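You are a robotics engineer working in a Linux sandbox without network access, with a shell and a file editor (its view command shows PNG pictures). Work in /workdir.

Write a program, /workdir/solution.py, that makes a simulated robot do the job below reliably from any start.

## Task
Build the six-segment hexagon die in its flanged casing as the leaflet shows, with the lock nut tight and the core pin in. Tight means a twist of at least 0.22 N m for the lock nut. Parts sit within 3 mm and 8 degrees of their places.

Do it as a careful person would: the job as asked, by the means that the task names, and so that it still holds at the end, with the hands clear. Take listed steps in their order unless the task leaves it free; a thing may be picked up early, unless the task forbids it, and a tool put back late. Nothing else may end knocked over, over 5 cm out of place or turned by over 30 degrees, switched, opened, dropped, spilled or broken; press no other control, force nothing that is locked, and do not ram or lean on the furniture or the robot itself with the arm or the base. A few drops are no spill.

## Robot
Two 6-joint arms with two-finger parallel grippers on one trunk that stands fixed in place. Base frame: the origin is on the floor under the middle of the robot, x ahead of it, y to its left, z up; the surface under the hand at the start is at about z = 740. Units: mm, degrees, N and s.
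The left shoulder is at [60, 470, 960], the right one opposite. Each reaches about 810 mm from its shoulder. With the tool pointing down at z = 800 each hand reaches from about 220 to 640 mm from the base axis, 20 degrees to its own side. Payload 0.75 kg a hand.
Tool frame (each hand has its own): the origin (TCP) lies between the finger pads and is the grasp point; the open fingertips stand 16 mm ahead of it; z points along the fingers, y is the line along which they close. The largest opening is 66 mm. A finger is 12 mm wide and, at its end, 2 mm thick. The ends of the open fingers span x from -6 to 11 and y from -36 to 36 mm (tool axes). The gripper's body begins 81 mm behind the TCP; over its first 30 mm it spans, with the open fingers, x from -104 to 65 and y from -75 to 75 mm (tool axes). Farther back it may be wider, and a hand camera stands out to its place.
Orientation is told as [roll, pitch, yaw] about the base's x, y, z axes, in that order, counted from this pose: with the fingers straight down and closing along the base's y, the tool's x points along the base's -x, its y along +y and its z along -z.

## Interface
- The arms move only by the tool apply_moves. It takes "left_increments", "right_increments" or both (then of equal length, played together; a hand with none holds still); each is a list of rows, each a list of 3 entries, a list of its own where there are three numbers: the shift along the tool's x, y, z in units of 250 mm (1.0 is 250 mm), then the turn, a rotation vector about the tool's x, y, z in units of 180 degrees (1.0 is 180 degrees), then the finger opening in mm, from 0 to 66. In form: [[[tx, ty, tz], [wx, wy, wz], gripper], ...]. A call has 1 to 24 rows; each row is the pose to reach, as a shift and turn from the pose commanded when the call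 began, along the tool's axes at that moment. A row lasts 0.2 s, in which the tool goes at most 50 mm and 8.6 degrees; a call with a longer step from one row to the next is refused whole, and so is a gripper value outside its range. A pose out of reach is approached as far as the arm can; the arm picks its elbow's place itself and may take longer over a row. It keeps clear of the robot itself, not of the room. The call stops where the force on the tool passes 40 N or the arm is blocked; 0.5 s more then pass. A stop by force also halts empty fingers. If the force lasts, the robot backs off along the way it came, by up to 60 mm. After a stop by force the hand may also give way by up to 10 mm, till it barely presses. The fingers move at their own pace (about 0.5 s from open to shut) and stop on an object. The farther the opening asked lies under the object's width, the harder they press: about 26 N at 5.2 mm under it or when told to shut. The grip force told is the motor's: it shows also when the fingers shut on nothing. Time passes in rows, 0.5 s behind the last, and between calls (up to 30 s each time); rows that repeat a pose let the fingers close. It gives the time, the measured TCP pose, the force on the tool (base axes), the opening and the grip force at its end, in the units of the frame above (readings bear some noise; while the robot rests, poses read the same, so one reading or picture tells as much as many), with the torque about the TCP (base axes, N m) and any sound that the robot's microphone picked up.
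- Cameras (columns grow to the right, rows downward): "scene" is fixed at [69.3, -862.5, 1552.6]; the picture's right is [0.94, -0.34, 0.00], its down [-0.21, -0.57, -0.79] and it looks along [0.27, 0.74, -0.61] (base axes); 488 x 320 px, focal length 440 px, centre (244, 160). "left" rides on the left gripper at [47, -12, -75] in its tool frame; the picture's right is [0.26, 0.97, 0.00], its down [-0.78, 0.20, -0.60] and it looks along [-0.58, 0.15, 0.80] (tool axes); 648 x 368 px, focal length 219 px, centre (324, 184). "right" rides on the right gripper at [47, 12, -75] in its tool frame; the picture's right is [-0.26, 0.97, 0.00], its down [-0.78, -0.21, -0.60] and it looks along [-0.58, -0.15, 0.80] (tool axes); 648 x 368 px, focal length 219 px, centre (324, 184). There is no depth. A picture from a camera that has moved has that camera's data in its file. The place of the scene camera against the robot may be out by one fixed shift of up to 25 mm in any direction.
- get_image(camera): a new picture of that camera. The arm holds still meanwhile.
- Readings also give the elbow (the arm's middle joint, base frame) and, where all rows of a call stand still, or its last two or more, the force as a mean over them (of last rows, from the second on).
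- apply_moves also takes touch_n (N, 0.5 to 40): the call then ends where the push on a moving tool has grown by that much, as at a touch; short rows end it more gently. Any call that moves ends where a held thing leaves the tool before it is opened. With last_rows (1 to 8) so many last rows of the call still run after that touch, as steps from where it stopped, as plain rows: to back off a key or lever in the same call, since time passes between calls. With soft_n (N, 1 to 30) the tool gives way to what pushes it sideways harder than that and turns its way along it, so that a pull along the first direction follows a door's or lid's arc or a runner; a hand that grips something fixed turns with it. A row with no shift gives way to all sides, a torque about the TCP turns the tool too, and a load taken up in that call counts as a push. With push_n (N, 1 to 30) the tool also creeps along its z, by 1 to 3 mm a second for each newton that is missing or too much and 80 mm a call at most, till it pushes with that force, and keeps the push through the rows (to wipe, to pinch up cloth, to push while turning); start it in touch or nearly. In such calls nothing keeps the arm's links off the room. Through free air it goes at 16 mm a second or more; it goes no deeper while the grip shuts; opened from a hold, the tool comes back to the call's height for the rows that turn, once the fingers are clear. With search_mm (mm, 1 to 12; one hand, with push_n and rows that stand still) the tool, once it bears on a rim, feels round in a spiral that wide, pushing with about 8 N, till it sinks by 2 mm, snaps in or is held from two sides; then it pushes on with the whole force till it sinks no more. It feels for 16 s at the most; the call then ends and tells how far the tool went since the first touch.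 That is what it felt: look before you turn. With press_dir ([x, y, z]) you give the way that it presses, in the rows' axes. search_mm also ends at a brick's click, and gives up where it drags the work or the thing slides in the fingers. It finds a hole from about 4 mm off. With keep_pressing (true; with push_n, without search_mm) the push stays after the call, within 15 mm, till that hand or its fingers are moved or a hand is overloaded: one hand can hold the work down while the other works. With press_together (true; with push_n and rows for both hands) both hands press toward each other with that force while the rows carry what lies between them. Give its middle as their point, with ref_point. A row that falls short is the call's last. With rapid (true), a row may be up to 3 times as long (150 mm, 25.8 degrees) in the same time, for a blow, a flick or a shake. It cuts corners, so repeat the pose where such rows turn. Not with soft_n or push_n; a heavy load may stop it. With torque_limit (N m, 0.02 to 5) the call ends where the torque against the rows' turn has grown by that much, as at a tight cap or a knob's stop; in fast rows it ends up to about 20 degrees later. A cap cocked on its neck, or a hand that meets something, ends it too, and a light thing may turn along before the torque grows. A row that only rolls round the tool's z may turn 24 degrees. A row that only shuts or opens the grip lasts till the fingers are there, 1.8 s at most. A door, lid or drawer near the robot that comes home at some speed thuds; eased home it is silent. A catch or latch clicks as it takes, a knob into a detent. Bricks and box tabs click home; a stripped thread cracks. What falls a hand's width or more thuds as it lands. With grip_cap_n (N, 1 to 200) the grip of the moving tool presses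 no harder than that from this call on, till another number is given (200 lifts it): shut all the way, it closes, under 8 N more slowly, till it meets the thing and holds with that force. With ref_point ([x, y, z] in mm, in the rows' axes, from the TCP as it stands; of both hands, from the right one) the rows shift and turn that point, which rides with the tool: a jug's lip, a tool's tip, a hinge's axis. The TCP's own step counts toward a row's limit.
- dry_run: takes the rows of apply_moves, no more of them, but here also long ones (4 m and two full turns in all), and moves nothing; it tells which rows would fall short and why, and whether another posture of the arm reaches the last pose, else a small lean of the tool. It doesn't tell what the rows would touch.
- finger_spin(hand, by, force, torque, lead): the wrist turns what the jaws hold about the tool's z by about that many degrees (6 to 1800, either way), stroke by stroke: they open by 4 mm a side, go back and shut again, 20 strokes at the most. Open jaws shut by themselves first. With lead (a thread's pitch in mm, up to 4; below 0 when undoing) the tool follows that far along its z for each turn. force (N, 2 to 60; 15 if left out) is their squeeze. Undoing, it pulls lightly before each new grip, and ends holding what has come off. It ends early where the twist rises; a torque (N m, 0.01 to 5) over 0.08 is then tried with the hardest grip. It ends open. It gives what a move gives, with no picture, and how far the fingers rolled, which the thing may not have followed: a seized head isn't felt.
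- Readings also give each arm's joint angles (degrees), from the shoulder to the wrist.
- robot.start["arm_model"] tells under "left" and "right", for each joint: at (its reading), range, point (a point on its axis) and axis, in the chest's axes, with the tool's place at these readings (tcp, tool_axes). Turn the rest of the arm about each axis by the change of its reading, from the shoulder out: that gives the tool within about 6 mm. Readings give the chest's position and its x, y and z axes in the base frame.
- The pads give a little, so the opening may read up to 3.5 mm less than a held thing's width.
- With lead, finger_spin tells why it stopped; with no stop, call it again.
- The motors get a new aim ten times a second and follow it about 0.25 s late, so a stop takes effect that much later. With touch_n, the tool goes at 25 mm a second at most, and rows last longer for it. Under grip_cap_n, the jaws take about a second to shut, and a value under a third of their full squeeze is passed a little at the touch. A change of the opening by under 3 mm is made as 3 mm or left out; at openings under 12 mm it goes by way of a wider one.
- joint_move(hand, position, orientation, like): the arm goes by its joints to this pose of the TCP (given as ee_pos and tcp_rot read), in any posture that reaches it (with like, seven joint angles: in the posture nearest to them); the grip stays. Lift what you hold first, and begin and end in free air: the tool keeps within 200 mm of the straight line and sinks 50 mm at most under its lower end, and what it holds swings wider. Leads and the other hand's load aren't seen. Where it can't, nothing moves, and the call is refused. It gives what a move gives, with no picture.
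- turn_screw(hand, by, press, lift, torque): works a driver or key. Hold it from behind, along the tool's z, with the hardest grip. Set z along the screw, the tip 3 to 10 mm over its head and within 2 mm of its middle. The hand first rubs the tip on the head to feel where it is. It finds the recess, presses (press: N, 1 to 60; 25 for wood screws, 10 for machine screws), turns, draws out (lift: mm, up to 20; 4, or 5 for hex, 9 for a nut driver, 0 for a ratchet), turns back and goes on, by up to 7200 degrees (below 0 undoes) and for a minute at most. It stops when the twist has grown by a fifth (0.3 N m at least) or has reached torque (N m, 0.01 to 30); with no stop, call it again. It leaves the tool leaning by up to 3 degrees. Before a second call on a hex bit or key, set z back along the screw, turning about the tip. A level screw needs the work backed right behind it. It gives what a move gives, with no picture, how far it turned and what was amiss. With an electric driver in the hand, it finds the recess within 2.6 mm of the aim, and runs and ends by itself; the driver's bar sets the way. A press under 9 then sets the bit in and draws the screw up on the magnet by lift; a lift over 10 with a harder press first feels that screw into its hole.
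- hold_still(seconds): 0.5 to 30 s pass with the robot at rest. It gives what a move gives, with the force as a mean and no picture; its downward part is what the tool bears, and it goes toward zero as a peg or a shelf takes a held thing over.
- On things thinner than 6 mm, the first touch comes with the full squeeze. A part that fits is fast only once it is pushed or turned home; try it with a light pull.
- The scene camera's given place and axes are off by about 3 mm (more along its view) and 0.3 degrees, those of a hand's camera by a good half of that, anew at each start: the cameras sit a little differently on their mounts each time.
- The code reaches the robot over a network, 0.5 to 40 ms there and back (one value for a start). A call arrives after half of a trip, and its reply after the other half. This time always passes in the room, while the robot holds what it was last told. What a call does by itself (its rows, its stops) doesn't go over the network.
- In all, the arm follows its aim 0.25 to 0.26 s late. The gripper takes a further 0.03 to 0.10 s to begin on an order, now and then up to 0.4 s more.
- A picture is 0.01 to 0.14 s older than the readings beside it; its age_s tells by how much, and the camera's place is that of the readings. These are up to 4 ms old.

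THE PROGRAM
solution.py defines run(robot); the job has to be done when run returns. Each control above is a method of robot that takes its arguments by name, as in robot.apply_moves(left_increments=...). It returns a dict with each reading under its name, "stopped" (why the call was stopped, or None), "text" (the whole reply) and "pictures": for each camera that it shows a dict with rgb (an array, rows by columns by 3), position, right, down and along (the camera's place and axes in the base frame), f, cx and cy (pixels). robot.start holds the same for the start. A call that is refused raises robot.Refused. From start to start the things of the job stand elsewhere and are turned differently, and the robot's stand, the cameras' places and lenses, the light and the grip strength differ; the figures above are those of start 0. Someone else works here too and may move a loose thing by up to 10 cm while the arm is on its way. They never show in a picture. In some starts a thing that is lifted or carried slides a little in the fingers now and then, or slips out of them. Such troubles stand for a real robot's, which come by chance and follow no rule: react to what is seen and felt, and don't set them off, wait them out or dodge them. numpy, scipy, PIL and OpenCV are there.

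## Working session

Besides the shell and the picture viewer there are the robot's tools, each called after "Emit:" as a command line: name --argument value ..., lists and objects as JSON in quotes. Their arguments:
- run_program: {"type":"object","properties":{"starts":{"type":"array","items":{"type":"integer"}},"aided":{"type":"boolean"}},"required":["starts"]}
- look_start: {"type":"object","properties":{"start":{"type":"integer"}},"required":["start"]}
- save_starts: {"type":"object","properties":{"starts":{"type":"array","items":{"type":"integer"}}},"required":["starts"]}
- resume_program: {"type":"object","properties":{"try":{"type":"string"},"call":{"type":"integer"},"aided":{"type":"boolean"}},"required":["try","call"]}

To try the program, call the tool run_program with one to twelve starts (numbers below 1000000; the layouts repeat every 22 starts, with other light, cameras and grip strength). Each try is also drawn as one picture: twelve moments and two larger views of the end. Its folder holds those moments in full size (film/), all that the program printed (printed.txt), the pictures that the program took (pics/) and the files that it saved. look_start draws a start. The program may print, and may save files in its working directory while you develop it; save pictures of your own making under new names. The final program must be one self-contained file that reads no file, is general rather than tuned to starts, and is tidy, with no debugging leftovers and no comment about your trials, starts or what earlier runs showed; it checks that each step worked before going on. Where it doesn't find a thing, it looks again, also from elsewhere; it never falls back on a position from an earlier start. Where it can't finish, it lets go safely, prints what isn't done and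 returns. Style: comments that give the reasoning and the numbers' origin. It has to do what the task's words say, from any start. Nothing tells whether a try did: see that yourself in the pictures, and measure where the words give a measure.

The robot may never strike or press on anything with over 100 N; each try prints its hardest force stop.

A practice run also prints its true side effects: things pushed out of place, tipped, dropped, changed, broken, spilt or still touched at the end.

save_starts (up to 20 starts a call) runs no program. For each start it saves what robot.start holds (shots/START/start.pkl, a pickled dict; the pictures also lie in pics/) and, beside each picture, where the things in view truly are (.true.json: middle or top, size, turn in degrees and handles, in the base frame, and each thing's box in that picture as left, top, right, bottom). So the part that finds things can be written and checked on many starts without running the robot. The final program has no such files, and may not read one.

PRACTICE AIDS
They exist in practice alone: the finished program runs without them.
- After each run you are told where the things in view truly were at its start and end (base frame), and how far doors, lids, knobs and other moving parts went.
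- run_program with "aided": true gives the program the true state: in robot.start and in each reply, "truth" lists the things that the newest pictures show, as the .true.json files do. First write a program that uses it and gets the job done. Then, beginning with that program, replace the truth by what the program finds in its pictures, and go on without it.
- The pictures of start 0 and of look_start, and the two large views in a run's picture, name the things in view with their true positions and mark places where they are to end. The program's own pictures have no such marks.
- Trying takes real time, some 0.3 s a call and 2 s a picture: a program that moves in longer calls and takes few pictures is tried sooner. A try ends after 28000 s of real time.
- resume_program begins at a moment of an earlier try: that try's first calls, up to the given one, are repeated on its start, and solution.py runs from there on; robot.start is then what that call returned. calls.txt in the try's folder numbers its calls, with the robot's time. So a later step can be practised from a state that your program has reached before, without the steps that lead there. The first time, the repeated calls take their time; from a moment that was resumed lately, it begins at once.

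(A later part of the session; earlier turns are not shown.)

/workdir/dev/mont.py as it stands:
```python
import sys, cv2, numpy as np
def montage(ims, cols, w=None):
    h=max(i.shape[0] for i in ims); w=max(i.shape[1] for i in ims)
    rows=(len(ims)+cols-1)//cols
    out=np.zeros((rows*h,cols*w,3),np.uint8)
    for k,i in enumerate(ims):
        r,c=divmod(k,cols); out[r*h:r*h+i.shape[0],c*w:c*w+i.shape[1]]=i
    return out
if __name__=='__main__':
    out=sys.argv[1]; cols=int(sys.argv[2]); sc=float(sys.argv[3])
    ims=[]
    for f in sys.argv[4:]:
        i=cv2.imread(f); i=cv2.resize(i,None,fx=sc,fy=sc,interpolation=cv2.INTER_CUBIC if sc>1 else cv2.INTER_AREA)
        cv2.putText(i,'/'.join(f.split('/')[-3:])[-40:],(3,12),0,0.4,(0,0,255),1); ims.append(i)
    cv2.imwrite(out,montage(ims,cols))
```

View /workdir/v/a.png

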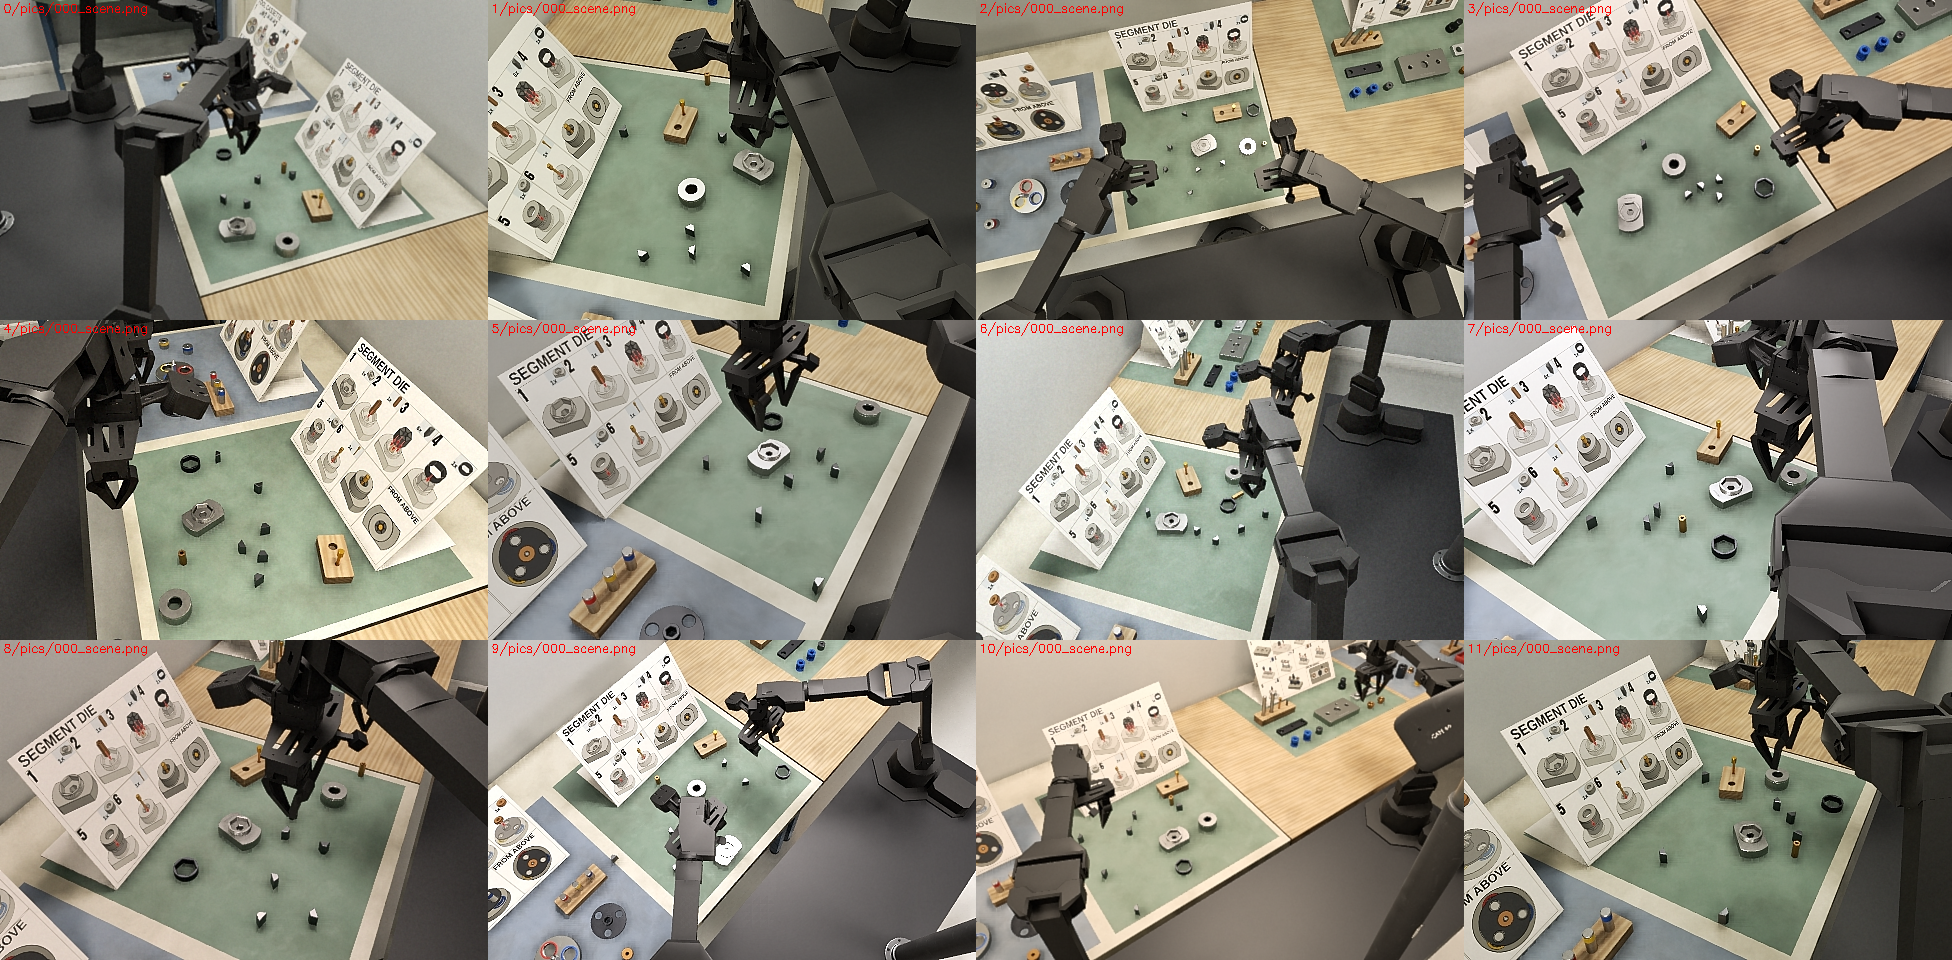

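View /workdir/v/b.png

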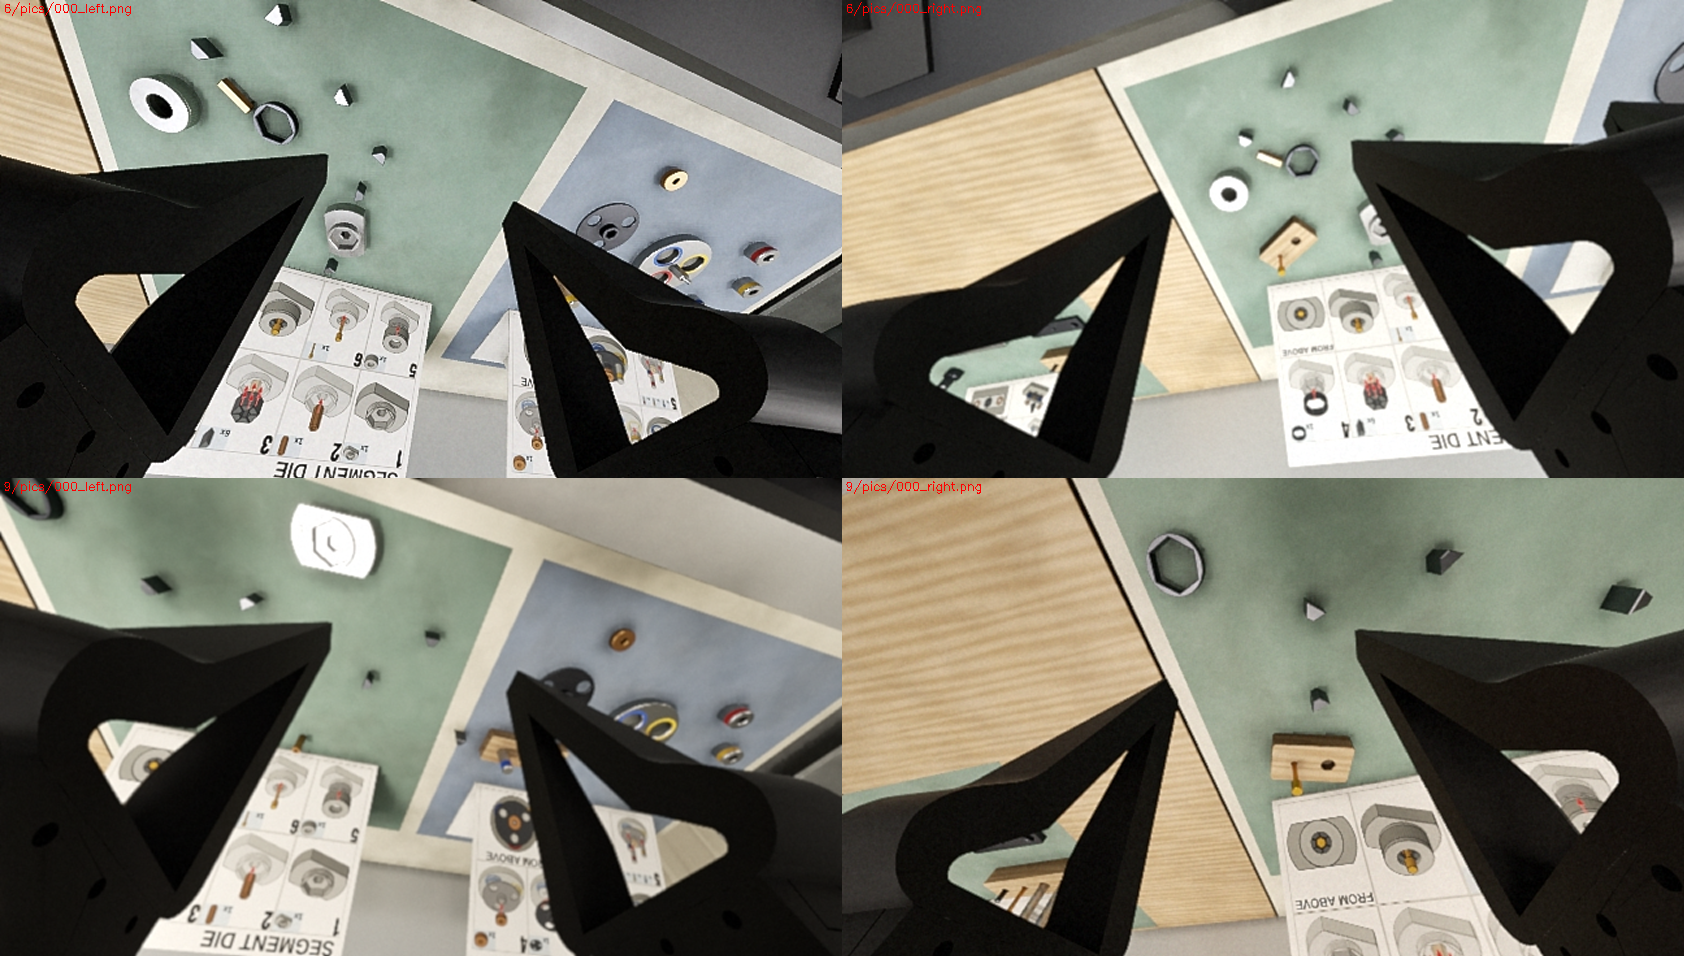

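```bash
cd /workdir; cat > dev/base0.py <<'E'
import pickle, time
import numpy as np, cv2
from scipy.spatial.transform import Rotation as Rot
R0=np.diag([-1.,1,-1])
def rpy(r,p,y): return Rot.from_euler('xyz',[r,p,y],degrees=True).as_matrix()@R0
LOG=[]
class Arm:
    def __init__(s,robot,name):
        s.robot=robot; s.n=name; s.take(robot.start); s.cp=s.p.copy(); s.cR=s.R.copy(); s.g=s.r[name+'_opening']; s.g=min(s.g,66)
    def take(s,r):
        s.r=r; s.p=np.array(r[s.n+'_ee_pos']); s.R=rpy(*r[s.n+'_tcp_rot'])
    def go(s,p=None,R=None,g=None,step=30,hold=1,**kw):
        p=s.cp if p is None else np.array(p,float); R=s.cR if R is None else R; g=s.g if g is None else g
        while True:
            d=s.cR.T@(p-s.cp); w=Rot.from_matrix(s.cR.T@R).as_rotvec(degrees=True)
            n=max(1,int(np.ceil(max(np.linalg.norm(d)/step,np.linalg.norm(w)/8))))
            m=min(n,24-hold)
            rows=[[list(d*k/n/250),list(w*k/n/180),float(g)] for k in range(1,m+1)]
            rows+= [rows[-1]]*hold
            r=s.robot.apply_moves(**{s.n+'_increments':rows},**kw)
            s.cp=s.cp+s.cR@d*m/n; s.cR=s.cR@Rot.from_rotvec(w*m/n,degrees=True).as_matrix(); s.g=g
            s.take(r)
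            print('go',s.n,s.cp.round(1),'->',s.p,r[s.n+'_tcp_rot'],'F',r[s.n+'_wrist_force'],'op',r[s.n+'_opening'],r['stopped'],list(r['pictures']),r['clock'])
            if m==n or r['stopped']: return r
    def pic(s,tag):
        r=s.robot.get_image(camera=s.n)
        LOG.append((tag,r))
        cv2.imwrite(f'{tag}.png',r['pictures'][s.n]['rgb'][:,:,::-1])
        return r
E
cat dev/base0.py - > solution.py <<'E'
def run(robot):
    L=Arm(robot,'left'); A=Arm(robot,'right')
    T={}
    for t in robot.start['truth']: T.setdefault(t['name'],[]).append(t)
    print(robot.start['truth'])
    L.go([300,400,1050])
    # camera look straight down: pitch so that along is vertical
    def look(tag,target,dist,pitch,yaw=0,roll=0):
        R=rpy(roll,pitch,yaw)
        al=R@np.array([-.58,-.15,.8]); 
        d=al*0.94+ (R@np.array([.78,.21,.6]))*0.34
        cam=np.array(target)-d*dist
        A.go(cam-R@np.array([47,12,-75]),R)
        r=A.pic(tag); return r
    r=look('leaf0',[700,0,850],230,-45)
    print(r['text']); print(r.keys()); print(r.get('truth'))
    look('leaf1',[700,70,880],160,-45)
    look('leaf2',[700,-70,880],160,-45)
    look('leaf3',[700,-70,810],160,-45)
    look('leaf4',[700,70,810],160,-45)
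    A.go([400,0,950],rpy(0,0,0))
    for nm in ['flanged casing','lock nut','clamp ring','hex ejector','core pin','carbide segment']:
        c=np.array(T[nm][0]['centre']); tag=nm.replace(' ','_')
        A.go([c[0],c[1],900],rpy(0,0,0))
        A.pic(tag+'_hi')
        A.go([c[0],c[1],T[nm][0]['foot_top_z'][1]+40],rpy(0,0,0))
        A.pic(tag+'_lo')
        A.go([c[0],c[1],900],rpy(0,0,0))
    pickle.dump(LOG,open('log.pkl','wb'))
E
```

```text
(no output)
```

Emit:
run_program --starts '[0]' --aided true

```text
start 0: the program ran to its end; ended at 43 s after 42 calls; force stops 0; side effects: none; picture: runs/004_start0/film.png
truly, at the start (base frame, mm): flanged casing middle [333.0, -122.0, 757.0], turned 169.0 degrees; hex ejector middle [540.0, 58.0, 759.0], turned 121.0 degrees; carbide segment middle [384.0, -45.0, 754.0], turned 35.0 degrees; carbide segment middle [460.0, 226.0, 754.0], turned -21.0 degrees; carbide segment middle [518.0, 276.0, 754.0], turned 130.0 degrees; carbide segment middle [551.0, 22.0, 754.0], turned 65.0 degrees; carbide segment middle [336.0, -6.0, 754.0], turned -152.0 degrees; carbide segment middle [453.0, 38.0, 754.0], turned 98.0 degrees; clamp ring middle [400.0, 194.0, 748.0], turned -173.0 degrees; core pin middle [556.0, -133.0, 779.0], turned -100.0 degrees; lock nut middle [428.0, -212.0, 755.0], turned 102.0 degrees; pin block middle [559.0, -112.0, 753.0], turned -100.0 degrees; blue piercing punch middle [510.0, 421.0, 779.0], turned -90.0 degrees; keeper disc middle [390.0, 475.0, 748.0], turned -75.0 degrees; thumb nut middle [285.0, 500.0, 748.0], turned -90.0 degrees; punch stand middle [510.0, 465.0, 752.0], turned -90.0 degrees
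truly, at the end (base frame, mm): flanged casing middle [333.0, -122.0, 757.0], turned 169.0 degrees; hex ejector middle [540.0, 58.0, 759.0], turned 121.0 degrees; carbide segment middle [384.0, -45.0, 754.0], turned 35.0 degrees; carbide segment middle [460.0, 226.0, 754.0], turned -21.0 degrees; carbide segment middle [518.0, 276.0, 754.0], turned 130.0 degrees; carbide segment middle [551.0, 22.0, 754.0], turned 65.0 degrees; carbide segment middle [336.0, -6.0, 754.0], turned -152.0 degrees; clamp ring middle [400.0, 194.0, 748.0], turned -173.0 degrees; core pin middle [556.0, -133.0, 779.0], turned -100.0 degrees; lock nut middle [428.0, -212.0, 755.0], turned 102.0 degrees; thumb nut middle [285.0, 500.0, 748.0], turned -90.0 degrees; keeper disc middle [390.0, 475.0, 748.0], turned -75.0 degrees; pin block middle [559.0, -112.0, 753.0], turned -100.0 degrees; blue piercing punch middle [510.0, 421.0, 779.0], turned -90.0 degrees; yellow hexagon punch middle [510.0, 465.0, 778.0], turned -90.0 degrees; red upsetting punch middle [510.0, 509.0, 779.0], turned -90.0 degrees
> [550.6  -7.6 934.5] [-1.0, -38.1, 1.0] F [0.5, 1.1, -1.3] op 66.0 None [] 5.7
go right [646.4 -70.9 936.7] -> [ 553.2 -149.2  939.8] [-0.3, -38.3, 0.4] F [4.0, 3.8, -0.1] op 66.0 None [] 7.6
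go right [646.4 -70.9 866.7] -> [ 549.6 -153.4  885.8] [0.7, -39.5, -0.5] F [1.1, 0.4, 1.1] op 66.0 None [] 8.9
go right [646.4  69.1 866.7] -> [546.3 -13.6 881.1] [-0.1, -39.0, 0.0] F [-4.4, -4.1, 0.1] op 66.0 None [] 10.7
go right [400.   0. 950.] -> [314.3 -81.  981.8] [-0.5, 5.9, -0.3] F [2.8, 4.8, 0.3] op 66.0 None [] 13.2
go right [ 333. -122.  900.] -> [ 237.  -201.5  944.7] [-0.1, 5.6, 0.2] F [1.0, 2.4, 0.8] op 66.0 None [] 14.9
go right [ 333. -122.  814.] -> [ 234.2 -202.2  864.3] [0.7, 5.0, -0.4] F [-0.8, -0.2, 1.1] op 66.0 None [] 16.2
go right [ 333. -122.  900.] -> [ 235.2 -205.3  940.3] [-0.5, 6.1, 0.5] F [0.0, 0.0, -1.1] op 66.0 None [] 17.6
go right [ 428. -212.  900.] -> [ 328.6 -292.8  936.4] [0.5, 5.9, 0.0] F [-2.7, -1.5, -0.6] op 66.0 None [] 19.3
go right [ 428. -212.  810.] -> [ 328.2 -292.5  850.2] [0.8, 5.2, -0.5] F [-0.2, 0.1, 1.9] op 66.0 None [] 20.6
go right [ 428. -212.  900.] -> [ 327.9 -292.8  931.3] [0.1, 6.7, 0.7] F [-0.7, -0.4, -2.0] op 66.0 None [] 22.0
go right [400. 194. 900.] -> [310.6  40.  935.3] [-0.8, 5.8, 0.1] F [-0.8, -2.2, -0.4] op 66.0 None [] 25.3
go right [400. 194. 796.] -> [302.   39.8 827.5] [-0.7, 5.8, -0.7] F [2.5, 5.2, -0.3] op 66.0 None [] 26.9
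go right [400. 194. 900.] -> [305.8  42.3 937. ] [-0.6, 5.6, 0.7] F [-2.0, -3.5, -0.1] op 66.0 None [] 28.4
go right [540.  58. 900.] -> [448.8 -91.3 915.2] [-0.5, 6.6, -0.3] F [3.2, 3.2, -0.3] op 66.0 None [] 30.5
go right [540.  58. 818.] -> [444.9 -93.4 845.1] [0.3, 5.6, -0.6] F [1.2, 0.7, 0.9] op 66.0 None [] 31.9
go right [540.  58. 900.] -> [445.7 -92.9 911.8] [-0.9, 7.1, 0.3] F [-0.2, -1.1, -1.6] op 66.0 None [] 33.2
go right [ 556. -133.  900.] -> [ 463.8 -280.5  915.3] [0.3, 6.7, -0.1] F [3.5, 1.4, -0.9] op 66.0 None [] 35.3
go right [ 556. -133.  852.] -> [ 461.5 -281.7  878.7] [0.7, 5.4, -0.1] F [0.7, 0.6, 1.8] op 66.0 None [] 36.5
go right [ 556. -133.  900.] -> [ 460.5 -282.1  911.7] [0.0, 7.3, 0.2] F [-0.3, -0.1, -1.6] op 66.0 None [] 37.6
go right [384. -45. 900.] -> [ 295.2 -196.8  938.4] [0.0, 5.9, 0.2] F [2.7, 2.9, 1.0] op 66.0 None [] 39.7
go right [384. -45. 808.] -> [ 288.2 -196.2  852.6] [0.7, 5.1, -0.4] F [0.2, 0.3, 1.6] op 66.0 None [] 41.2
go right [384. -45. 900.] -> [ 288.7 -198.1  933.5] [-0.5, 6.5, 0.6] F [0.6, 0.7, -1.2] op 66.0 None [] 42.8
```

```bash
cd /workdir/runs/004_start0; ls . pics film| head -80; head -c 200 printed.txt; grep -v "^\[{" printed.txt | head -50 | cut -c1-400; cat calls.txt | head -20 | cut -c1-300
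```

```text
.:
calls.txt
carbide_segment_hi.png
carbide_segment_lo.png
clamp_ring_hi.png
clamp_ring_lo.png
core_pin_hi.png
core_pin_lo.png
film
film.png
flanged_casing_hi.png
flanged_casing_lo.png
hex_ejector_hi.png
hex_ejector_lo.png
leaf0.png
leaf1.png
leaf2.png
leaf3.png
leaf4.png
lock_nut_hi.png
lock_nut_lo.png
log.pkl
pics
printed.txt
solution.py

film:
00_0s.png
01_6s.png
02_6s.png
03_13s.png
04_19s.png
05_25s.png
06_25s.png
07_31s.png
08_36s.png
09_43s.png
10_43s.png
11_43s.png

pics:
000_left.json
000_left.png
000_right.json
000_right.png
000_scene.json
000_scene.png
003_right.json
003_right.png
006_right.json
006_right.png
008_right.json
008_right.png
010_right.json
010_right.png
012_right.json
012_right.png
016_right.json
016_right.png
018_right.json
018_right.png
022_right.json
022_right.png
024_right.json
024_right.png
028_right.json
028_right.png
030_right.json
030_right.png
034_right.json
034_right.png
036_right.json
036_right.png
039_right.json
039_right.png
042_right.json
042_right.png
045_right.json
045_right.png
047_right.json
[{'name': 'flanged casing', 'centre': [333.0, -122.0, 757.0], 'size': [92.0, 58.0, 34.0], 'yaw': 169.0, 'tilt': 0, 'foot_top_z': [740.0, 774.0]}, {'name': 'hex ejector', 'centre': [540.0, 58.0, 759.0]go left [ 300.  400. 1050.] -> [ 301.2  398.1 1050.4] [0.3, 0.8, -0.2] F [2.1, -0.2, 0.5] op 66.0 None [] 2.5
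go right [585.3   4.  940.1] -> [549.3  -9.2 943.6] [-1.0, -38.1, 1.2] F [0.4, -1.3, 0.3] op 66.0 None [] 5.0
taken
dict_keys(['stopped', 'text', 'taken', 'truth', 'pictures'])
go right [646.4  69.1 936.7] -> [550.6  -7.6 934.5] [-1.0, -38.1, 1.0] F [0.5, 1.1, -1.3] op 66.0 None [] 5.7
go right [646.4 -70.9 936.7] -> [ 553.2 -149.2  939.8] [-0.3, -38.3, 0.4] F [4.0, 3.8, -0.1] op 66.0 None [] 7.6
go right [646.4 -70.9 866.7] -> [ 549.6 -153.4  885.8] [0.7, -39.5, -0.5] F [1.1, 0.4, 1.1] op 66.0 None [] 8.9
go right [646.4  69.1 866.7] -> [546.3 -13.6 881.1] [-0.1, -39.0, 0.0] F [-4.4, -4.1, 0.1] op 66.0 None [] 10.7
go right [400.   0. 950.] -> [314.3 -81.  981.8] [-0.5, 5.9, -0.3] F [2.8, 4.8, 0.3] op 66.0 None [] 13.2
go right [ 333. -122.  900.] -> [ 237.  -201.5  944.7] [-0.1, 5.6, 0.2] F [1.0, 2.4, 0.8] op 66.0 None [] 14.9
go right [ 333. -122.  814.] -> [ 234.2 -202.2  864.3] [0.7, 5.0, -0.4] F [-0.8, -0.2, 1.1] op 66.0 None [] 16.2
go right [ 333. -122.  900.] -> [ 235.2 -205.3  940.3] [-0.5, 6.1, 0.5] F [0.0, 0.0, -1.1] op 66.0 None [] 17.6
go right [ 428. -212.  900.] -> [ 328.6 -292.8  936.4] [0.5, 5.9, 0.0] F [-2.7, -1.5, -0.6] op 66.0 None [] 19.3
go right [ 428. -212.  810.] -> [ 328.2 -292.5  850.2] [0.8, 5.2, -0.5] F [-0.2, 0.1, 1.9] op 66.0 None [] 20.6
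go right [ 428. -212.  900.] -> [ 327.9 -292.8  931.3] [0.1, 6.7, 0.7] F [-0.7, -0.4, -2.0] op 66.0 None [] 22.0
go right [400. 194. 900.] -> [310.6  40.  935.3] [-0.8, 5.8, 0.1] F [-0.8, -2.2, -0.4] op 66.0 None [] 25.3
go right [400. 194. 796.] -> [302.   39.8 827.5] [-0.7, 5.8, -0.7] F [2.5, 5.2, -0.3] op 66.0 None [] 26.9
go right [400. 194. 900.] -> [305.8  42.3 937. ] [-0.6, 5.6, 0.7] F [-2.0, -3.5, -0.1] op 66.0 None [] 28.4
go right [540.  58. 900.] -> [448.8 -91.3 915.2] [-0.5, 6.6, -0.3] F [3.2, 3.2, -0.3] op 66.0 None [] 30.5
go right [540.  58. 818.] -> [444.9 -93.4 845.1] [0.3, 5.6, -0.6] F [1.2, 0.7, 0.9] op 66.0 None [] 31.9
go right [540.  58. 900.] -> [445.7 -92.9 911.8] [-0.9, 7.1, 0.3] F [-0.2, -1.1, -1.6] op 66.0 None [] 33.2
go right [ 556. -133.  900.] -> [ 463.8 -280.5  915.3] [0.3, 6.7, -0.1] F [3.5, 1.4, -0.9] op 66.0 None [] 35.3
go right [ 556. -133.  852.] -> [ 461.5 -281.7  878.7] [0.7, 5.4, -0.1] F [0.7, 0.6, 1.8] op 66.0 None [] 36.5
go right [ 556. -133.  900.] -> [ 460.5 -282.1  911.7] [0.0, 7.3, 0.2] F [-0.3, -0.1, -1.6] op 66.0 None [] 37.6
go right [384. -45. 900.] -> [ 295.2 -196.8  938.4] [0.0, 5.9, 0.2] F [2.7, 2.9, 1.0] op 66.0 None [] 39.7
go right [384. -45. 808.] -> [ 288.2 -196.2  852.6] [0.7, 5.1, -0.4] F [0.2, 0.3, 1.6] op 66.0 None [] 41.2
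go right [384. -45. 900.] -> [ 288.7 -198.1  933.5] [-0.5, 6.5, 0.6] F [0.6, 0.7, -1.2] op 66.0 None [] 42.8
1 2.5 s apply_moves
2 5.0 s apply_moves
3 5.0 s get_image
4 5.7 s apply_moves
5 5.7 s get_image
6 7.6 s apply_moves
7 7.6 s get_image
8 8.9 s apply_moves
9 8.9 s get_image
10 10.7 s apply_moves
11 10.7 s get_image
12 13.2 s apply_moves
13 14.9 s apply_moves
14 14.9 s get_image
15 16.2 s apply_moves
16 16.2 s get_image
17 17.6 s apply_moves
18 19.3 s apply_moves
19 19.3 s get_image
20 20.6 s apply_moves
```

```bash
cd /workdir; python3 - <<'E'
import cv2,sys
sys.path.insert(0,'dev')
from mont import montage
ims=[cv2.resize(cv2.rotate(cv2.imread(f'runs/004_start0/leaf{i}.png'),cv2.ROTATE_180),None,fx=1.5,fy=1.5,interpolation=cv2.INTER_CUBIC) for i in [0,2,3,4]]
cv2.imwrite('v/a.png',montage(ims,2))
E
```

```text
(no output)
```

View /workdir/v/a.png

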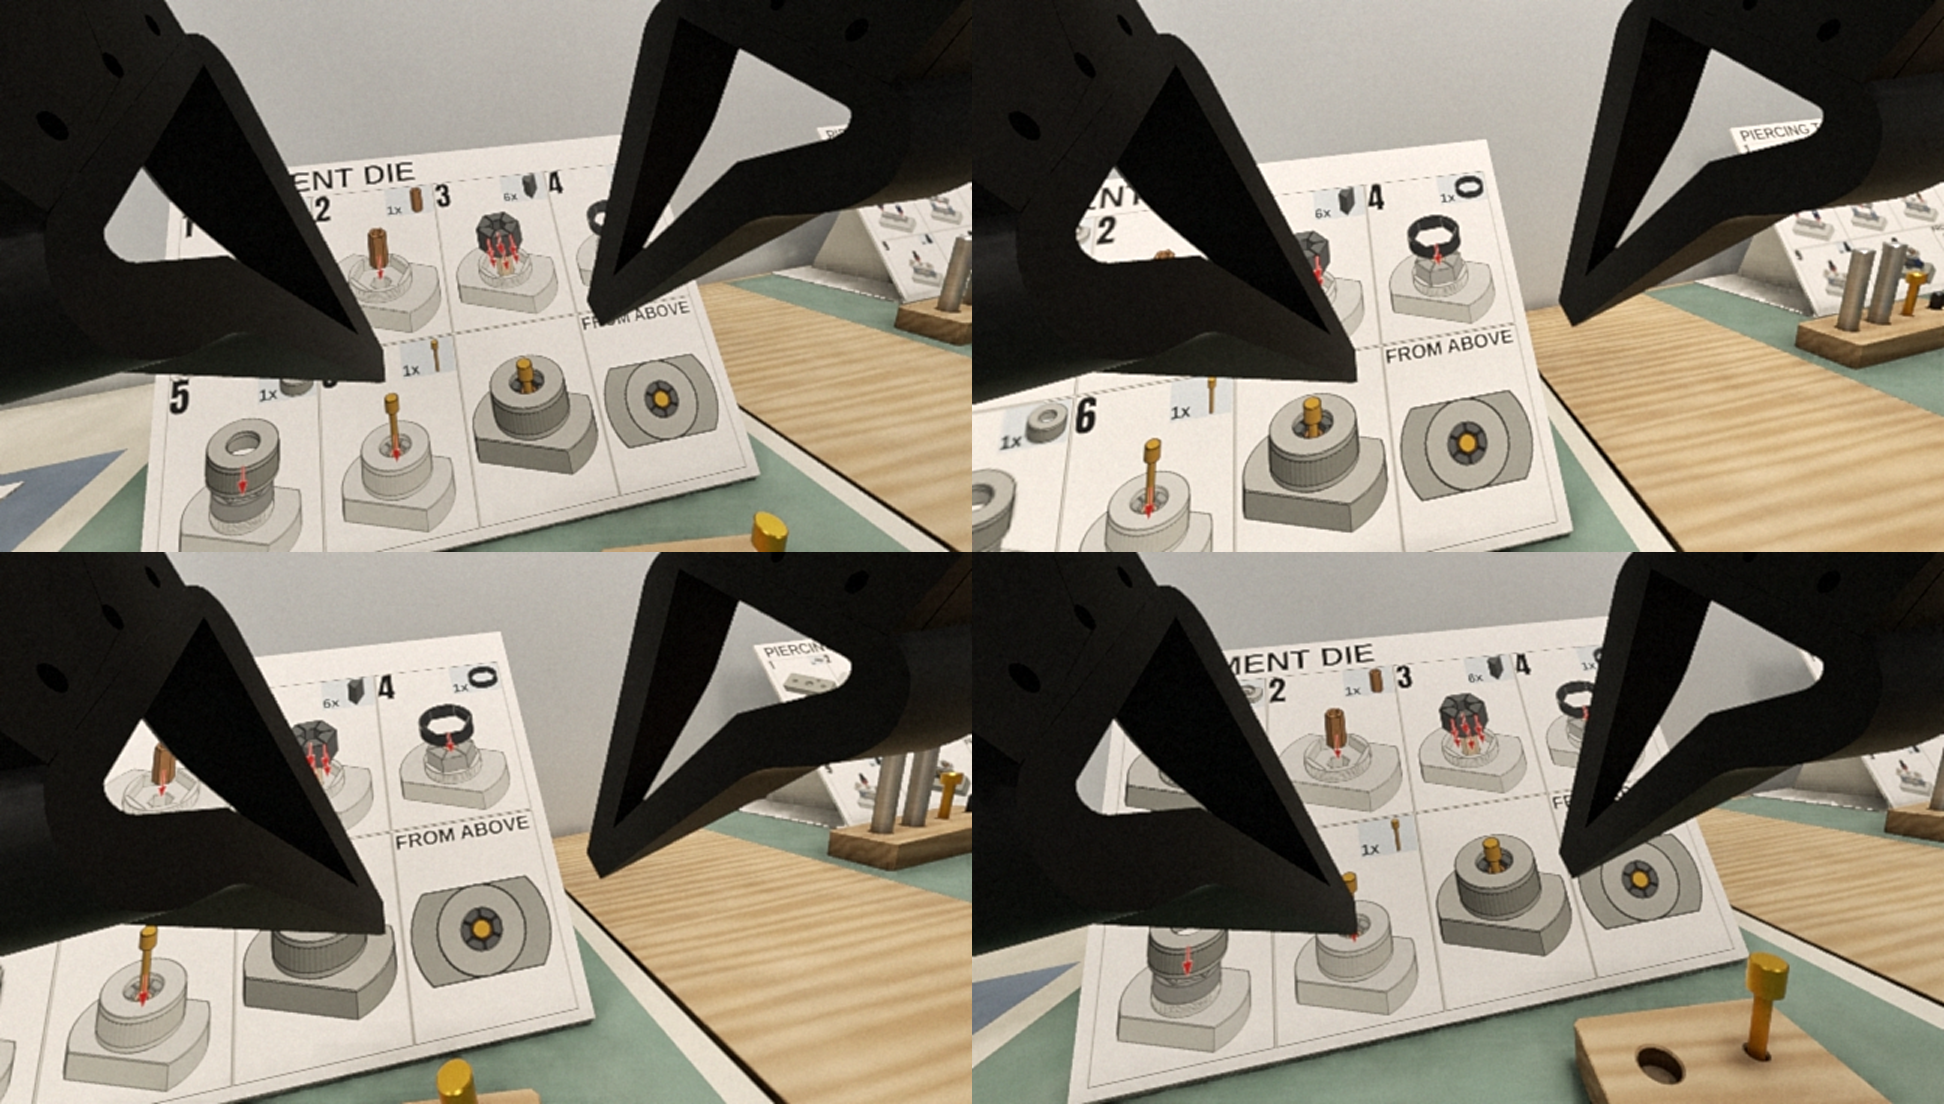

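View /workdir/runs/004_start0/film.png

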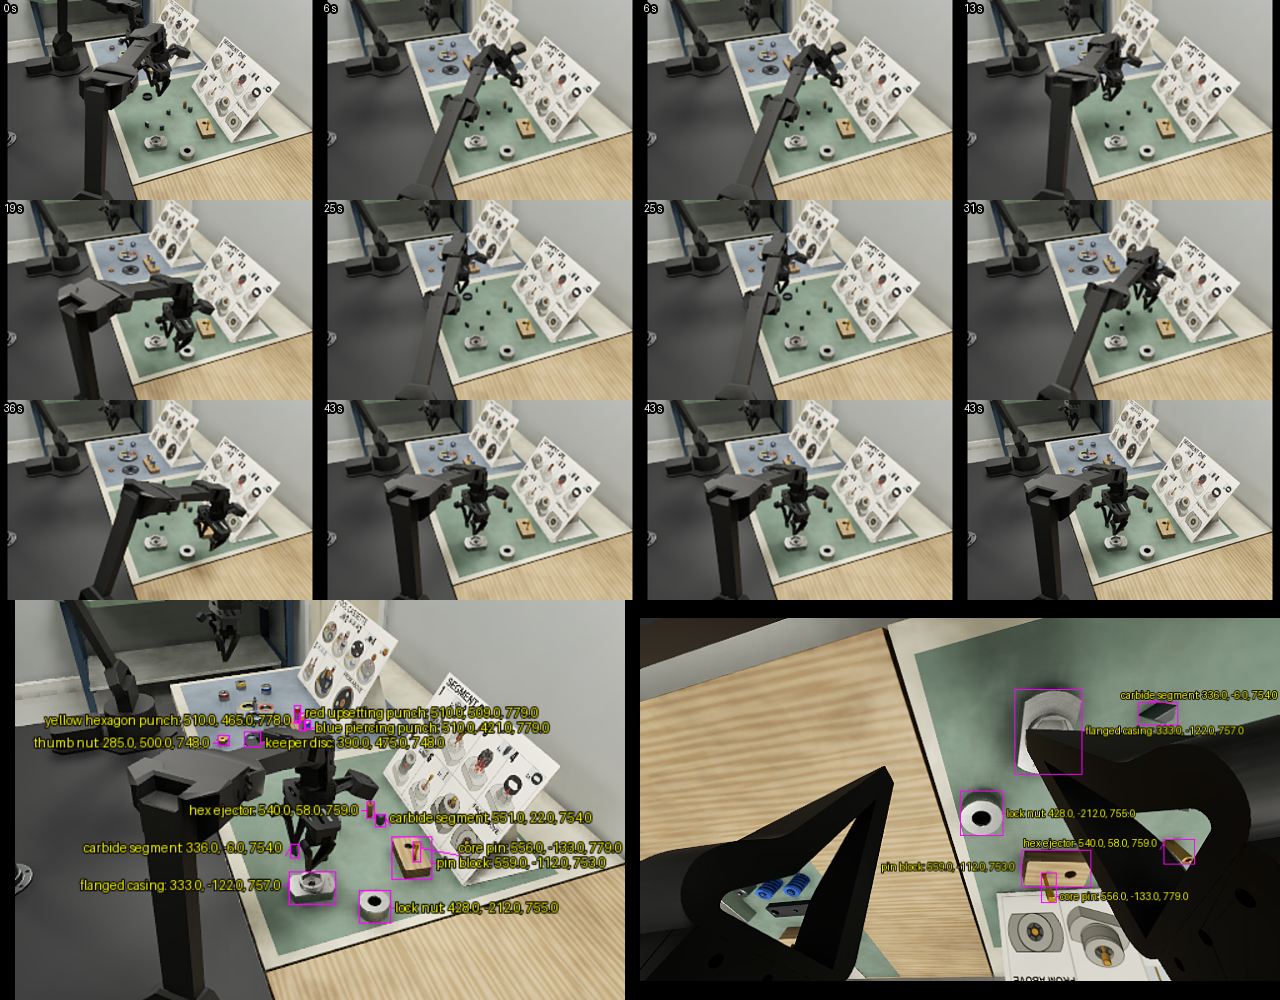

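```bash
cd /workdir; cat > dev/kin.py <<'E'
import numpy as np
from scipy.spatial.transform import Rotation as Rot
R0=np.diag([-1.,1,-1])
def rpy(r,p,y): return Rot.from_euler('xyz',[r,p,y],degrees=True).as_matrix()@R0
def to_rpy(R): return Rot.from_matrix(R@R0).as_euler('xyz',degrees=True)
def rv(w): return Rot.from_rotvec(w,degrees=True).as_matrix()
def logR(R): return Rot.from_matrix(R).as_rotvec(degrees=True)
class Kin:
    def __init__(s,start,n):
        m=start['arm_model'][n]; k=[0,1,3,4,5,6]; s.k=k
        c=np.array([0,0,960.])
        s.at=np.array(m['at'])[k]; s.pt=np.array(m['point'])[k]+c; s.ax=np.array(m['axis'])[k]; s.ax/=np.linalg.norm(s.ax,axis=1)[:,None]
        s.rng=np.array(m['range'])[k]; s.tcp=np.array(m['tcp'])+c; s.R=Rot.from_matrix(np.array(m['tool_axes']).T).as_matrix()
    def fk(s,q,jac=False):
        R=np.eye(3); t=np.zeros(3); P=[];A=[]
        for i in range(6):
            P.append(R@s.pt[i]+t); A.append(R@s.ax[i])
            r=rv(s.ax[i]*(q[i]-s.at[i])); t=t+R@(s.pt[i]-r@s.pt[i]); R=R@r
        p=R@s.tcp+t; Rt=R@s.R
        if not jac: return p,Rt
        J=np.array([np.r_[np.cross(a,p-o)*np.pi/180,a] for a,o in zip(A,P)]).T
        return p,Rt,J
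    def ik(s,p,R,q):
        q=np.array(q,float)
        for _ in range(50):
            a,B,J=s.fk(q,True); e=np.r_[p-a,logR(R@B.T)]
            if np.abs(e).max()<1e-4: break
            d=np.linalg.solve(J.T@J+1e-4*np.eye(6),J.T@e); q+=d/max(1,np.abs(d).max()/15)
        return q
E
cat dev/kin.py dev/base0.py - > solution.py <<'E'
def run(robot):
    L=Arm(robot,'left'); A=Arm(robot,'right')
    L.go([300,400,1050])
    D=[]
    r=robot.joint_move(hand='right',position=[350,-60,860],orientation=[0,0,0]); print(r['text'])
    A.take(r); A.cp=np.array([350,-60,860.]); A.cR=rpy(0,0,0)
    def rec(tag): D.append((tag,A.cp.copy(),A.cR.copy(),{k:v for k,v in A.r.items() if k not in('pictures','truth')}))
    rec('jm')
    print(robot.dry_run(right_increments=[[[0,0,0],[0,0,0],66],[[-2,0,0],[0,0,0],66]])['text'])
    A.go(); rec('still'); print(A.r['text'])
    A.take(robot.hold_still(seconds=2)); rec('hold'); print(A.r['text'])
    for ax in range(3):
        for sg,n in ((1,8),(-1,12),(1,4)):
            for i in range(n):
                A.go(A.cp+np.eye(3)[ax]*sg*2.0,hold=1); rec(f'ax{ax}')
    rng=np.random.default_rng(0)
    c=np.array([350,-60,860.])
    for i in range(40):
        A.go(c+rng.normal(size=3)*[12,12,8],rv(rng.normal(size=3)*2)@rpy(0,0,0),hold=1); rec('rnd')
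        if i%5==0:
            A.take(robot.hold_still(seconds=1)); rec('hold')
    pickle.dump((robot.start['arm_model'],D),open('D.pkl','wb'))
    T={}
    for t in robot.start['truth']: T.setdefault(t['name'],[]).append(t)
    def look(A,tag,c,h,yaw,pitch=0,back=-25):
        R=rpy(0,pitch,yaw)
        p=np.array([c[0],c[1],h])+rpy(0,0,yaw)@np.array([back,0,0])
        A.go(p,R); r=A.pic(tag); LOG.append((tag+'_r',A.r))
    for nm,c,h,arm in [('casing',(333,-122),800,A),('nut',(428,-212),795,A),('seg',(384,-45),795,A),('ring',(400,194),790,L),('segb',(460,226),795,L)]:
        if arm is L and nm=='ring': A.go([300,-400,1000],rpy(0,0,0))
        arm.go([c[0],c[1],880],rpy(0,0,0))
        for i,(yaw,pitch) in enumerate([(0,0),(60,0),(-60,0),(0,-25)]):
            if arm is L: yaw=-yaw
            look(arm,f'{nm}{i}',c,h,yaw,pitch)
        arm.go([c[0],c[1],880],rpy(0,0,0))
    pickle.dump(LOG,open('log.pkl','wb'))
E
```

```text
(no output)
```

Emit:
run_program --starts '[0]' --aided true

```text
start 0: the program ran to its end; ended at 194 s after 176 calls; force stops 0; side effects: none; picture: runs/005_start0/film.png
truly, at the start (base frame, mm): flanged casing middle [333.0, -122.0, 757.0], turned 169.0 degrees; hex ejector middle [540.0, 58.0, 759.0], turned 121.0 degrees; carbide segment middle [384.0, -45.0, 754.0], turned 35.0 degrees; carbide segment middle [460.0, 226.0, 754.0], turned -21.0 degrees; carbide segment middle [518.0, 276.0, 754.0], turned 130.0 degrees; carbide segment middle [551.0, 22.0, 754.0], turned 65.0 degrees; carbide segment middle [336.0, -6.0, 754.0], turned -152.0 degrees; carbide segment middle [453.0, 38.0, 754.0], turned 98.0 degrees; clamp ring middle [400.0, 194.0, 748.0], turned -173.0 degrees; core pin middle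 [556.0, -133.0, 779.0], turned -100.0 degrees; lock nut middle [428.0, -212.0, 755.0], turned 102.0 degrees; pin block middle [559.0, -112.0, 753.0], turned -100.0 degrees; blue piercing punch middle [510.0, 421.0, 779.0], turned -90.0 degrees; keeper disc middle [390.0, 475.0, 748.0], turned -75.0 degrees; thumb nut middle [285.0, 500.0, 748.0], turned -90.0 degrees; punch stand middle [510.0, 465.0, 752.0], turned -90.0 degrees
truly, at the end (base frame, mm): flanged casing middle [334.0, -124.0, 757.0], turned 167.0 degrees; carbide segment middle [384.0, -45.0, 754.0], turned 35.0 degrees; carbide segment middle [460.0, 226.0, 754.0], turned -21.0 degrees; carbide segment middle [518.0, 276.0, 754.0], turned 130.0 degrees; carbide segment middle [336.0, -6.0, 754.0], turned -152.0 degrees; core pin middle [556.0, -133.0, 779.0], turned -100.0 degrees; blue piercing punch middle [510.0, 421.0, 779.0], turned -90.0 degrees; yellow hexagon punch middle [510.0, 465.0, 778.0], turned -90.0 degrees; punch stand middle [510.0, 465.0, 752.0], turned -90.0 degrees; keeper disc middle [390.0, 475.0, 748.0], turned -75.0 degrees; red upsetting punch middle [510.0, 509.0, 779.0], turned -90.0 degrees; thumb nut middle [285.0, 500.0, 748.0], turned -90.0 degrees; leaflet middle [730.0, -10.0, 873.0], turned -93.0 degrees; pin block middle [559.0, -112.0, 753.0], turned -100.0 degrees; cassette base middle [415.0, 630.0, 769.0], turned -90.0 degrees
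] -> [ 436.9 -196.2  786.9] [0.4, 1.3, 59.5] F [-2.3, -1.9, 1.3] op 66.0 None [] 142.6
go right [ 440.5 -233.7  795. ] -> [ 435.3 -234.6  781.2] [-1.7, 0.1, -59.2] F [2.9, 2.6, -2.1] op 66.0 None [] 146.3
go right [ 453. -212.  795.] -> [ 449.8 -217.5  780.6] [-0.9, -23.7, -0.3] F [2.0, 2.0, -2.1] op 66.0 None [] 148.9
go right [ 428. -212.  880.] -> [ 420.7 -214.5  862. ] [-1.4, 1.8, 0.2] F [-1.3, 0.7, -2.2] op 66.0 None [] 150.4
go right [384. -45. 880.] -> [381.4 -49.7 869.6] [-1.1, 0.8, 0.2] F [-2.8, -4.0, 0.0] op 66.0 None [] 152.4
go right [409. -45. 795.] -> [402.3 -48.6 784.5] [-1.2, 1.0, 0.0] F [-3.0, -3.2, 1.0] op 66.0 None [] 153.7
go right [396.5 -23.3 795. ] -> [396.6 -28.6 784.9] [0.0, 1.3, 59.3] F [0.5, 0.0, -0.4] op 66.0 None [] 156.0
go right [396.5 -66.7 795. ] -> [390.3 -69.  775.8] [-2.1, -0.9, -59.2] F [1.8, 4.5, -1.1] op 66.0 None [] 159.8
go right [409. -45. 795.] -> [407.4 -52.1 775.2] [-1.8, -23.7, -0.1] F [2.4, 3.7, -2.0] op 66.0 None [] 162.3
go right [384. -45. 880.] -> [378.5 -47.1 862.5] [-1.9, 1.0, -0.2] F [-2.0, -1.5, -0.7] op 66.0 None [] 163.8
go right [ 300. -400. 1000.] -> [ 299.9 -399.3  995.4] [-0.3, 0.6, 0.1] F [1.4, 1.4, 1.3] op 66.0 None [] 167.2
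go left [400. 194. 880.] -> [398.7 196.6 881.4] [0.1, 0.4, 0.1] F [-2.7, 2.5, 1.0] op 66.0 None [] 169.9
go left [425. 194. 790.] -> [422.4 192.7 791.2] [0.0, 0.3, 0.2] F [-3.0, 1.7, 0.4] op 66.0 None [] 171.4
go left [412.5 172.3 790. ] -> [412.1 174.1 791.3] [-0.2, -0.1, -59.4] F [-2.2, 2.4, 0.6] op 66.0 None [] 173.8
go left [412.5 215.7 790. ] -> [410.8 211.7 785.7] [0.4, 0.1, 59.5] F [3.0, -2.1, -1.1] op 66.0 None [] 177.5
go left [425. 194. 790.] -> [426.  194.3 785.6] [0.0, -24.4, 0.6] F [2.1, -1.7, -2.0] op 66.0 None [] 180.0
go left [400. 194. 880.] -> [397.1 194.6 873.7] [0.7, 0.8, 0.1] F [-1.1, 1.0, -0.8] op 66.0 None [] 181.6
go left [460. 226. 880.] -> [458.6 225.6 879.8] [0.0, 0.3, 0.1] F [-3.2, 1.5, 1.0] op 66.0 None [] 182.9
go left [485. 226. 795.] -> [482.4 223.7 795.8] [0.0, 0.4, 0.0] F [-3.9, 1.0, 0.8] op 66.0 None [] 184.2
go left [472.5 204.3 795. ] -> [472.6 204.9 795.9] [-0.4, -0.1, -59.6] F [-1.8, 0.4, 0.2] op 66.0 None [] 186.6
go left [472.5 247.7 795. ] -> [470.6 244.6 788.4] [0.6, 0.5, 59.4] F [3.3, -2.1, -1.7] op 66.0 None [] 190.3
go left [485. 226. 795.] -> [485.1 226.5 789. ] [-0.1, -23.9, 0.8] F [3.0, -2.4, -2.1] op 66.0 None [] 192.9
go left [460. 226. 880.] -> [455.6 225.1 873.2] [0.5, 1.0, -0.2] F [-1.9, 1.1, -1.8] op 66.0 None [] 194.4
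```

```bash
cd /workdir; sed -n 1,75p runs/005_start0/printed.txt | cut -c1-330; python3 dev/mont.py v/a.png 2 1.5 runs/005_start0/casing?.png;  python3 dev/mont.py v/b.png 2 1.5 runs/005_start0/{nut0,ring0,ring1,segb0,segb1,segb2}.png
```

```text
go left [ 300.  400. 1050.] -> [ 300.7  398.1 1050.4] [0.3, 0.8, -0.2] F [2.1, -0.2, 0.5] op 66.0 None [] 2.5
clock: 3.7
left_ee_pos: [300.5, 398.1, 1050.3]
left_tcp_rot: [0.3, 0.9, -0.2]
left_wrist_force: [2.1, -1.3, 0.5]
left_torque: [-0.05, -0.05, 0.07]
left_opening: 66.0
left_grasp_force: 0.1
left_joint angles: [16.7, -19.8, 0.0, 112.2, -0.1, 88.6, 16.5]
left_elbow: [16.0, 483.0, 1262.2]
right_ee_pos: [350.7, -63.0, 855.9]
right_tcp_rot: [-0.7, 0.6, 0.2]
right_wrist_force: [0.3, 1.3, 1.8]
right_torque: [0.02, -0.03, 0.05]
right_opening: 66.0
right_grasp_force: 0.0
right_joint angles: [54.5, 36.1, 0.0, 75.7, 0.1, 69.1, 54.2]
right_elbow: [191.0, -287.0, 1167.1]
chest position: [0.3, -0.1, 959.9]
chest axes: [[1.0, 0.0, 0.0], [0.0, 1.0, 0.0], [0.0, 0.0, 1.0]]
right hand would fall short: row 2 (row 2: joint 2 at its end (1 is at the shoulder); short by 354.0 mm and 0.0 degrees; no clear posture reaches the last pose from here)
go right [350. -60. 860.] -> [350.8 -62.8 855.4] [-0.7, 0.5, 0.2] F [1.4, 0.0, 0.9] op 66.0 None [] 4.6
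clock: 4.6
left_ee_pos: [300.4, 398.2, 1050.2]
left_tcp_rot: [0.3, 0.9, -0.2]
left_wrist_force: [2.8, -1.0, 0.9]
left_mean force: [1.87, -0.91, 0.73]
left_torque: [-0.06, -0.06, 0.05]
left_opening: 66.0
left_grasp_force: 0.0
left_joint angles: [16.7, -19.8, 0.0, 112.2, -0.1, 88.6, 16.5]
left_elbow: [16.0, 483.0, 1262.2]
right_ee_pos: [350.8, -62.8, 855.4]
right_tcp_rot: [-0.7, 0.5, 0.2]
right_wrist_force: [1.4, 0.0, 0.9]
right_mean force: [0.57, 0.4, 1.08]
right_torque: [0.01, 0.06, 0.02]
right_opening: 66.0
right_grasp_force: 0.0
right_joint angles: [54.5, 36.1, 0.0, 75.8, 0.1, 68.9, 54.2]
right_elbow: [191.0, -287.0, 1167.1]
right joints allow a turn about the tool's z of: [120.0, -230.0]
chest position: [0.3, -0.1, 959.9]
chest axes: [[1.0, 0.0, 0.0], [0.0, 1.0, 0.0], [0.0, 0.0, 1.0]]
clock: 7.1
left_ee_pos: [300.2, 398.3, 1049.9]
left_tcp_rot: [0.3, 0.9, -0.2]
left_wrist_force: [2.4, -0.7, 0.9]
left_mean force: [2.06, -0.95, 0.85]
left_torque: [0.0, -0.02, 0.01]
left_opening: 66.0
left_grasp_force: 0.0
left_joint angles: [16.7, -19.8, 0.0, 112.3, -0.1, 88.6, 16.4]
left_elbow: [16.0, 483.0, 1262.2]
right_ee_pos: [350.3, -63.2, 854.8]
right_tcp_rot: [-0.7, 0.6, 0.2]
right_wrist_force: [0.9, 1.1, 2.1]
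right_mean force: [0.4, 0.3, 1.24]
right_torque: [-0.05, 0.01, 0.03]
right_opening: 66.0
right_grasp_force: 0.1
right_joint angles: [54.5, 36.2, 0.0, 75.9, 0.1, 68.9, 54.2]
right_elbow: [191.0, -287.0, 1167.1]
chest position: [0.3, -0.1, 959.9]
chest axes: [[1.0, 0.0, 0.0], [0.0, 1.0, 0.0], [0.0, 0.0, 1.0]]
go right [352. -60. 860.] -> [349.9 -63.6 851.8] [-1.0, 0.8, 0.2] F [-1.5, -1.9, 1.3] op 66.0 None [] 8.0
go right [354. -60. 860.] -> [349.3 -64.1 851. ] [-1.2, 0.9, 0.2] F [-2.4, -2.4, 0.6] op 66.0 None [] 8.9
go right [356. -60. 860.] -> [349.7 -63.6 850.8] [-1.3, 1.0, 0.2] F [-2.8, -3.6, -0.2] op 66.0 None [] 9.9
go right [358. -60. 860.] -> [351.3 -62.9 850.7] [-1.3, 1.0, 0.1] F [-2.9, -4.4, 0.0] op 66.0 None [] 10.8
go right [360. -60. 860.] -> [353.4 -63.  850.4] [-1.2, 1.0, 0.1] F [-1.6, -3.4, 0.6] op 66.0 None [] 11.7
go right [362. -60. 860.] -> [355.8 -62.8 850.9] [-1.2, 1.0, 0.1] F [-3.0, -3.5, -0.2] op 66.0 None [] 12.6
go right [364. -60. 860.] -> [358.  -62.7 851.1] [-1.2, 0.9, 0.1] F [-2.6, -3.1, 0.6] op 66.0 None [] 13.5
go right [366. -60. 860.] -> [359.5 -63.  850.7] [-1.2, 0.9, 0.1] F [-1.3, -3.2, -0.1] op 66.0 None [] 14.4
go right [364. -60. 860.] -> [359.8 -62.7 850.7] [-1.1, 0.9, 0.1] F [-1.1, -1.0, 0.7] op 66.0 None [] 15.3
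go right [362. -60. 860.] -> [360.3 -62.3 850.9] [-1.0, 0.8, 0.1] F [1.6, 2.2, 1.0] op 66.0 None [] 16.3
```

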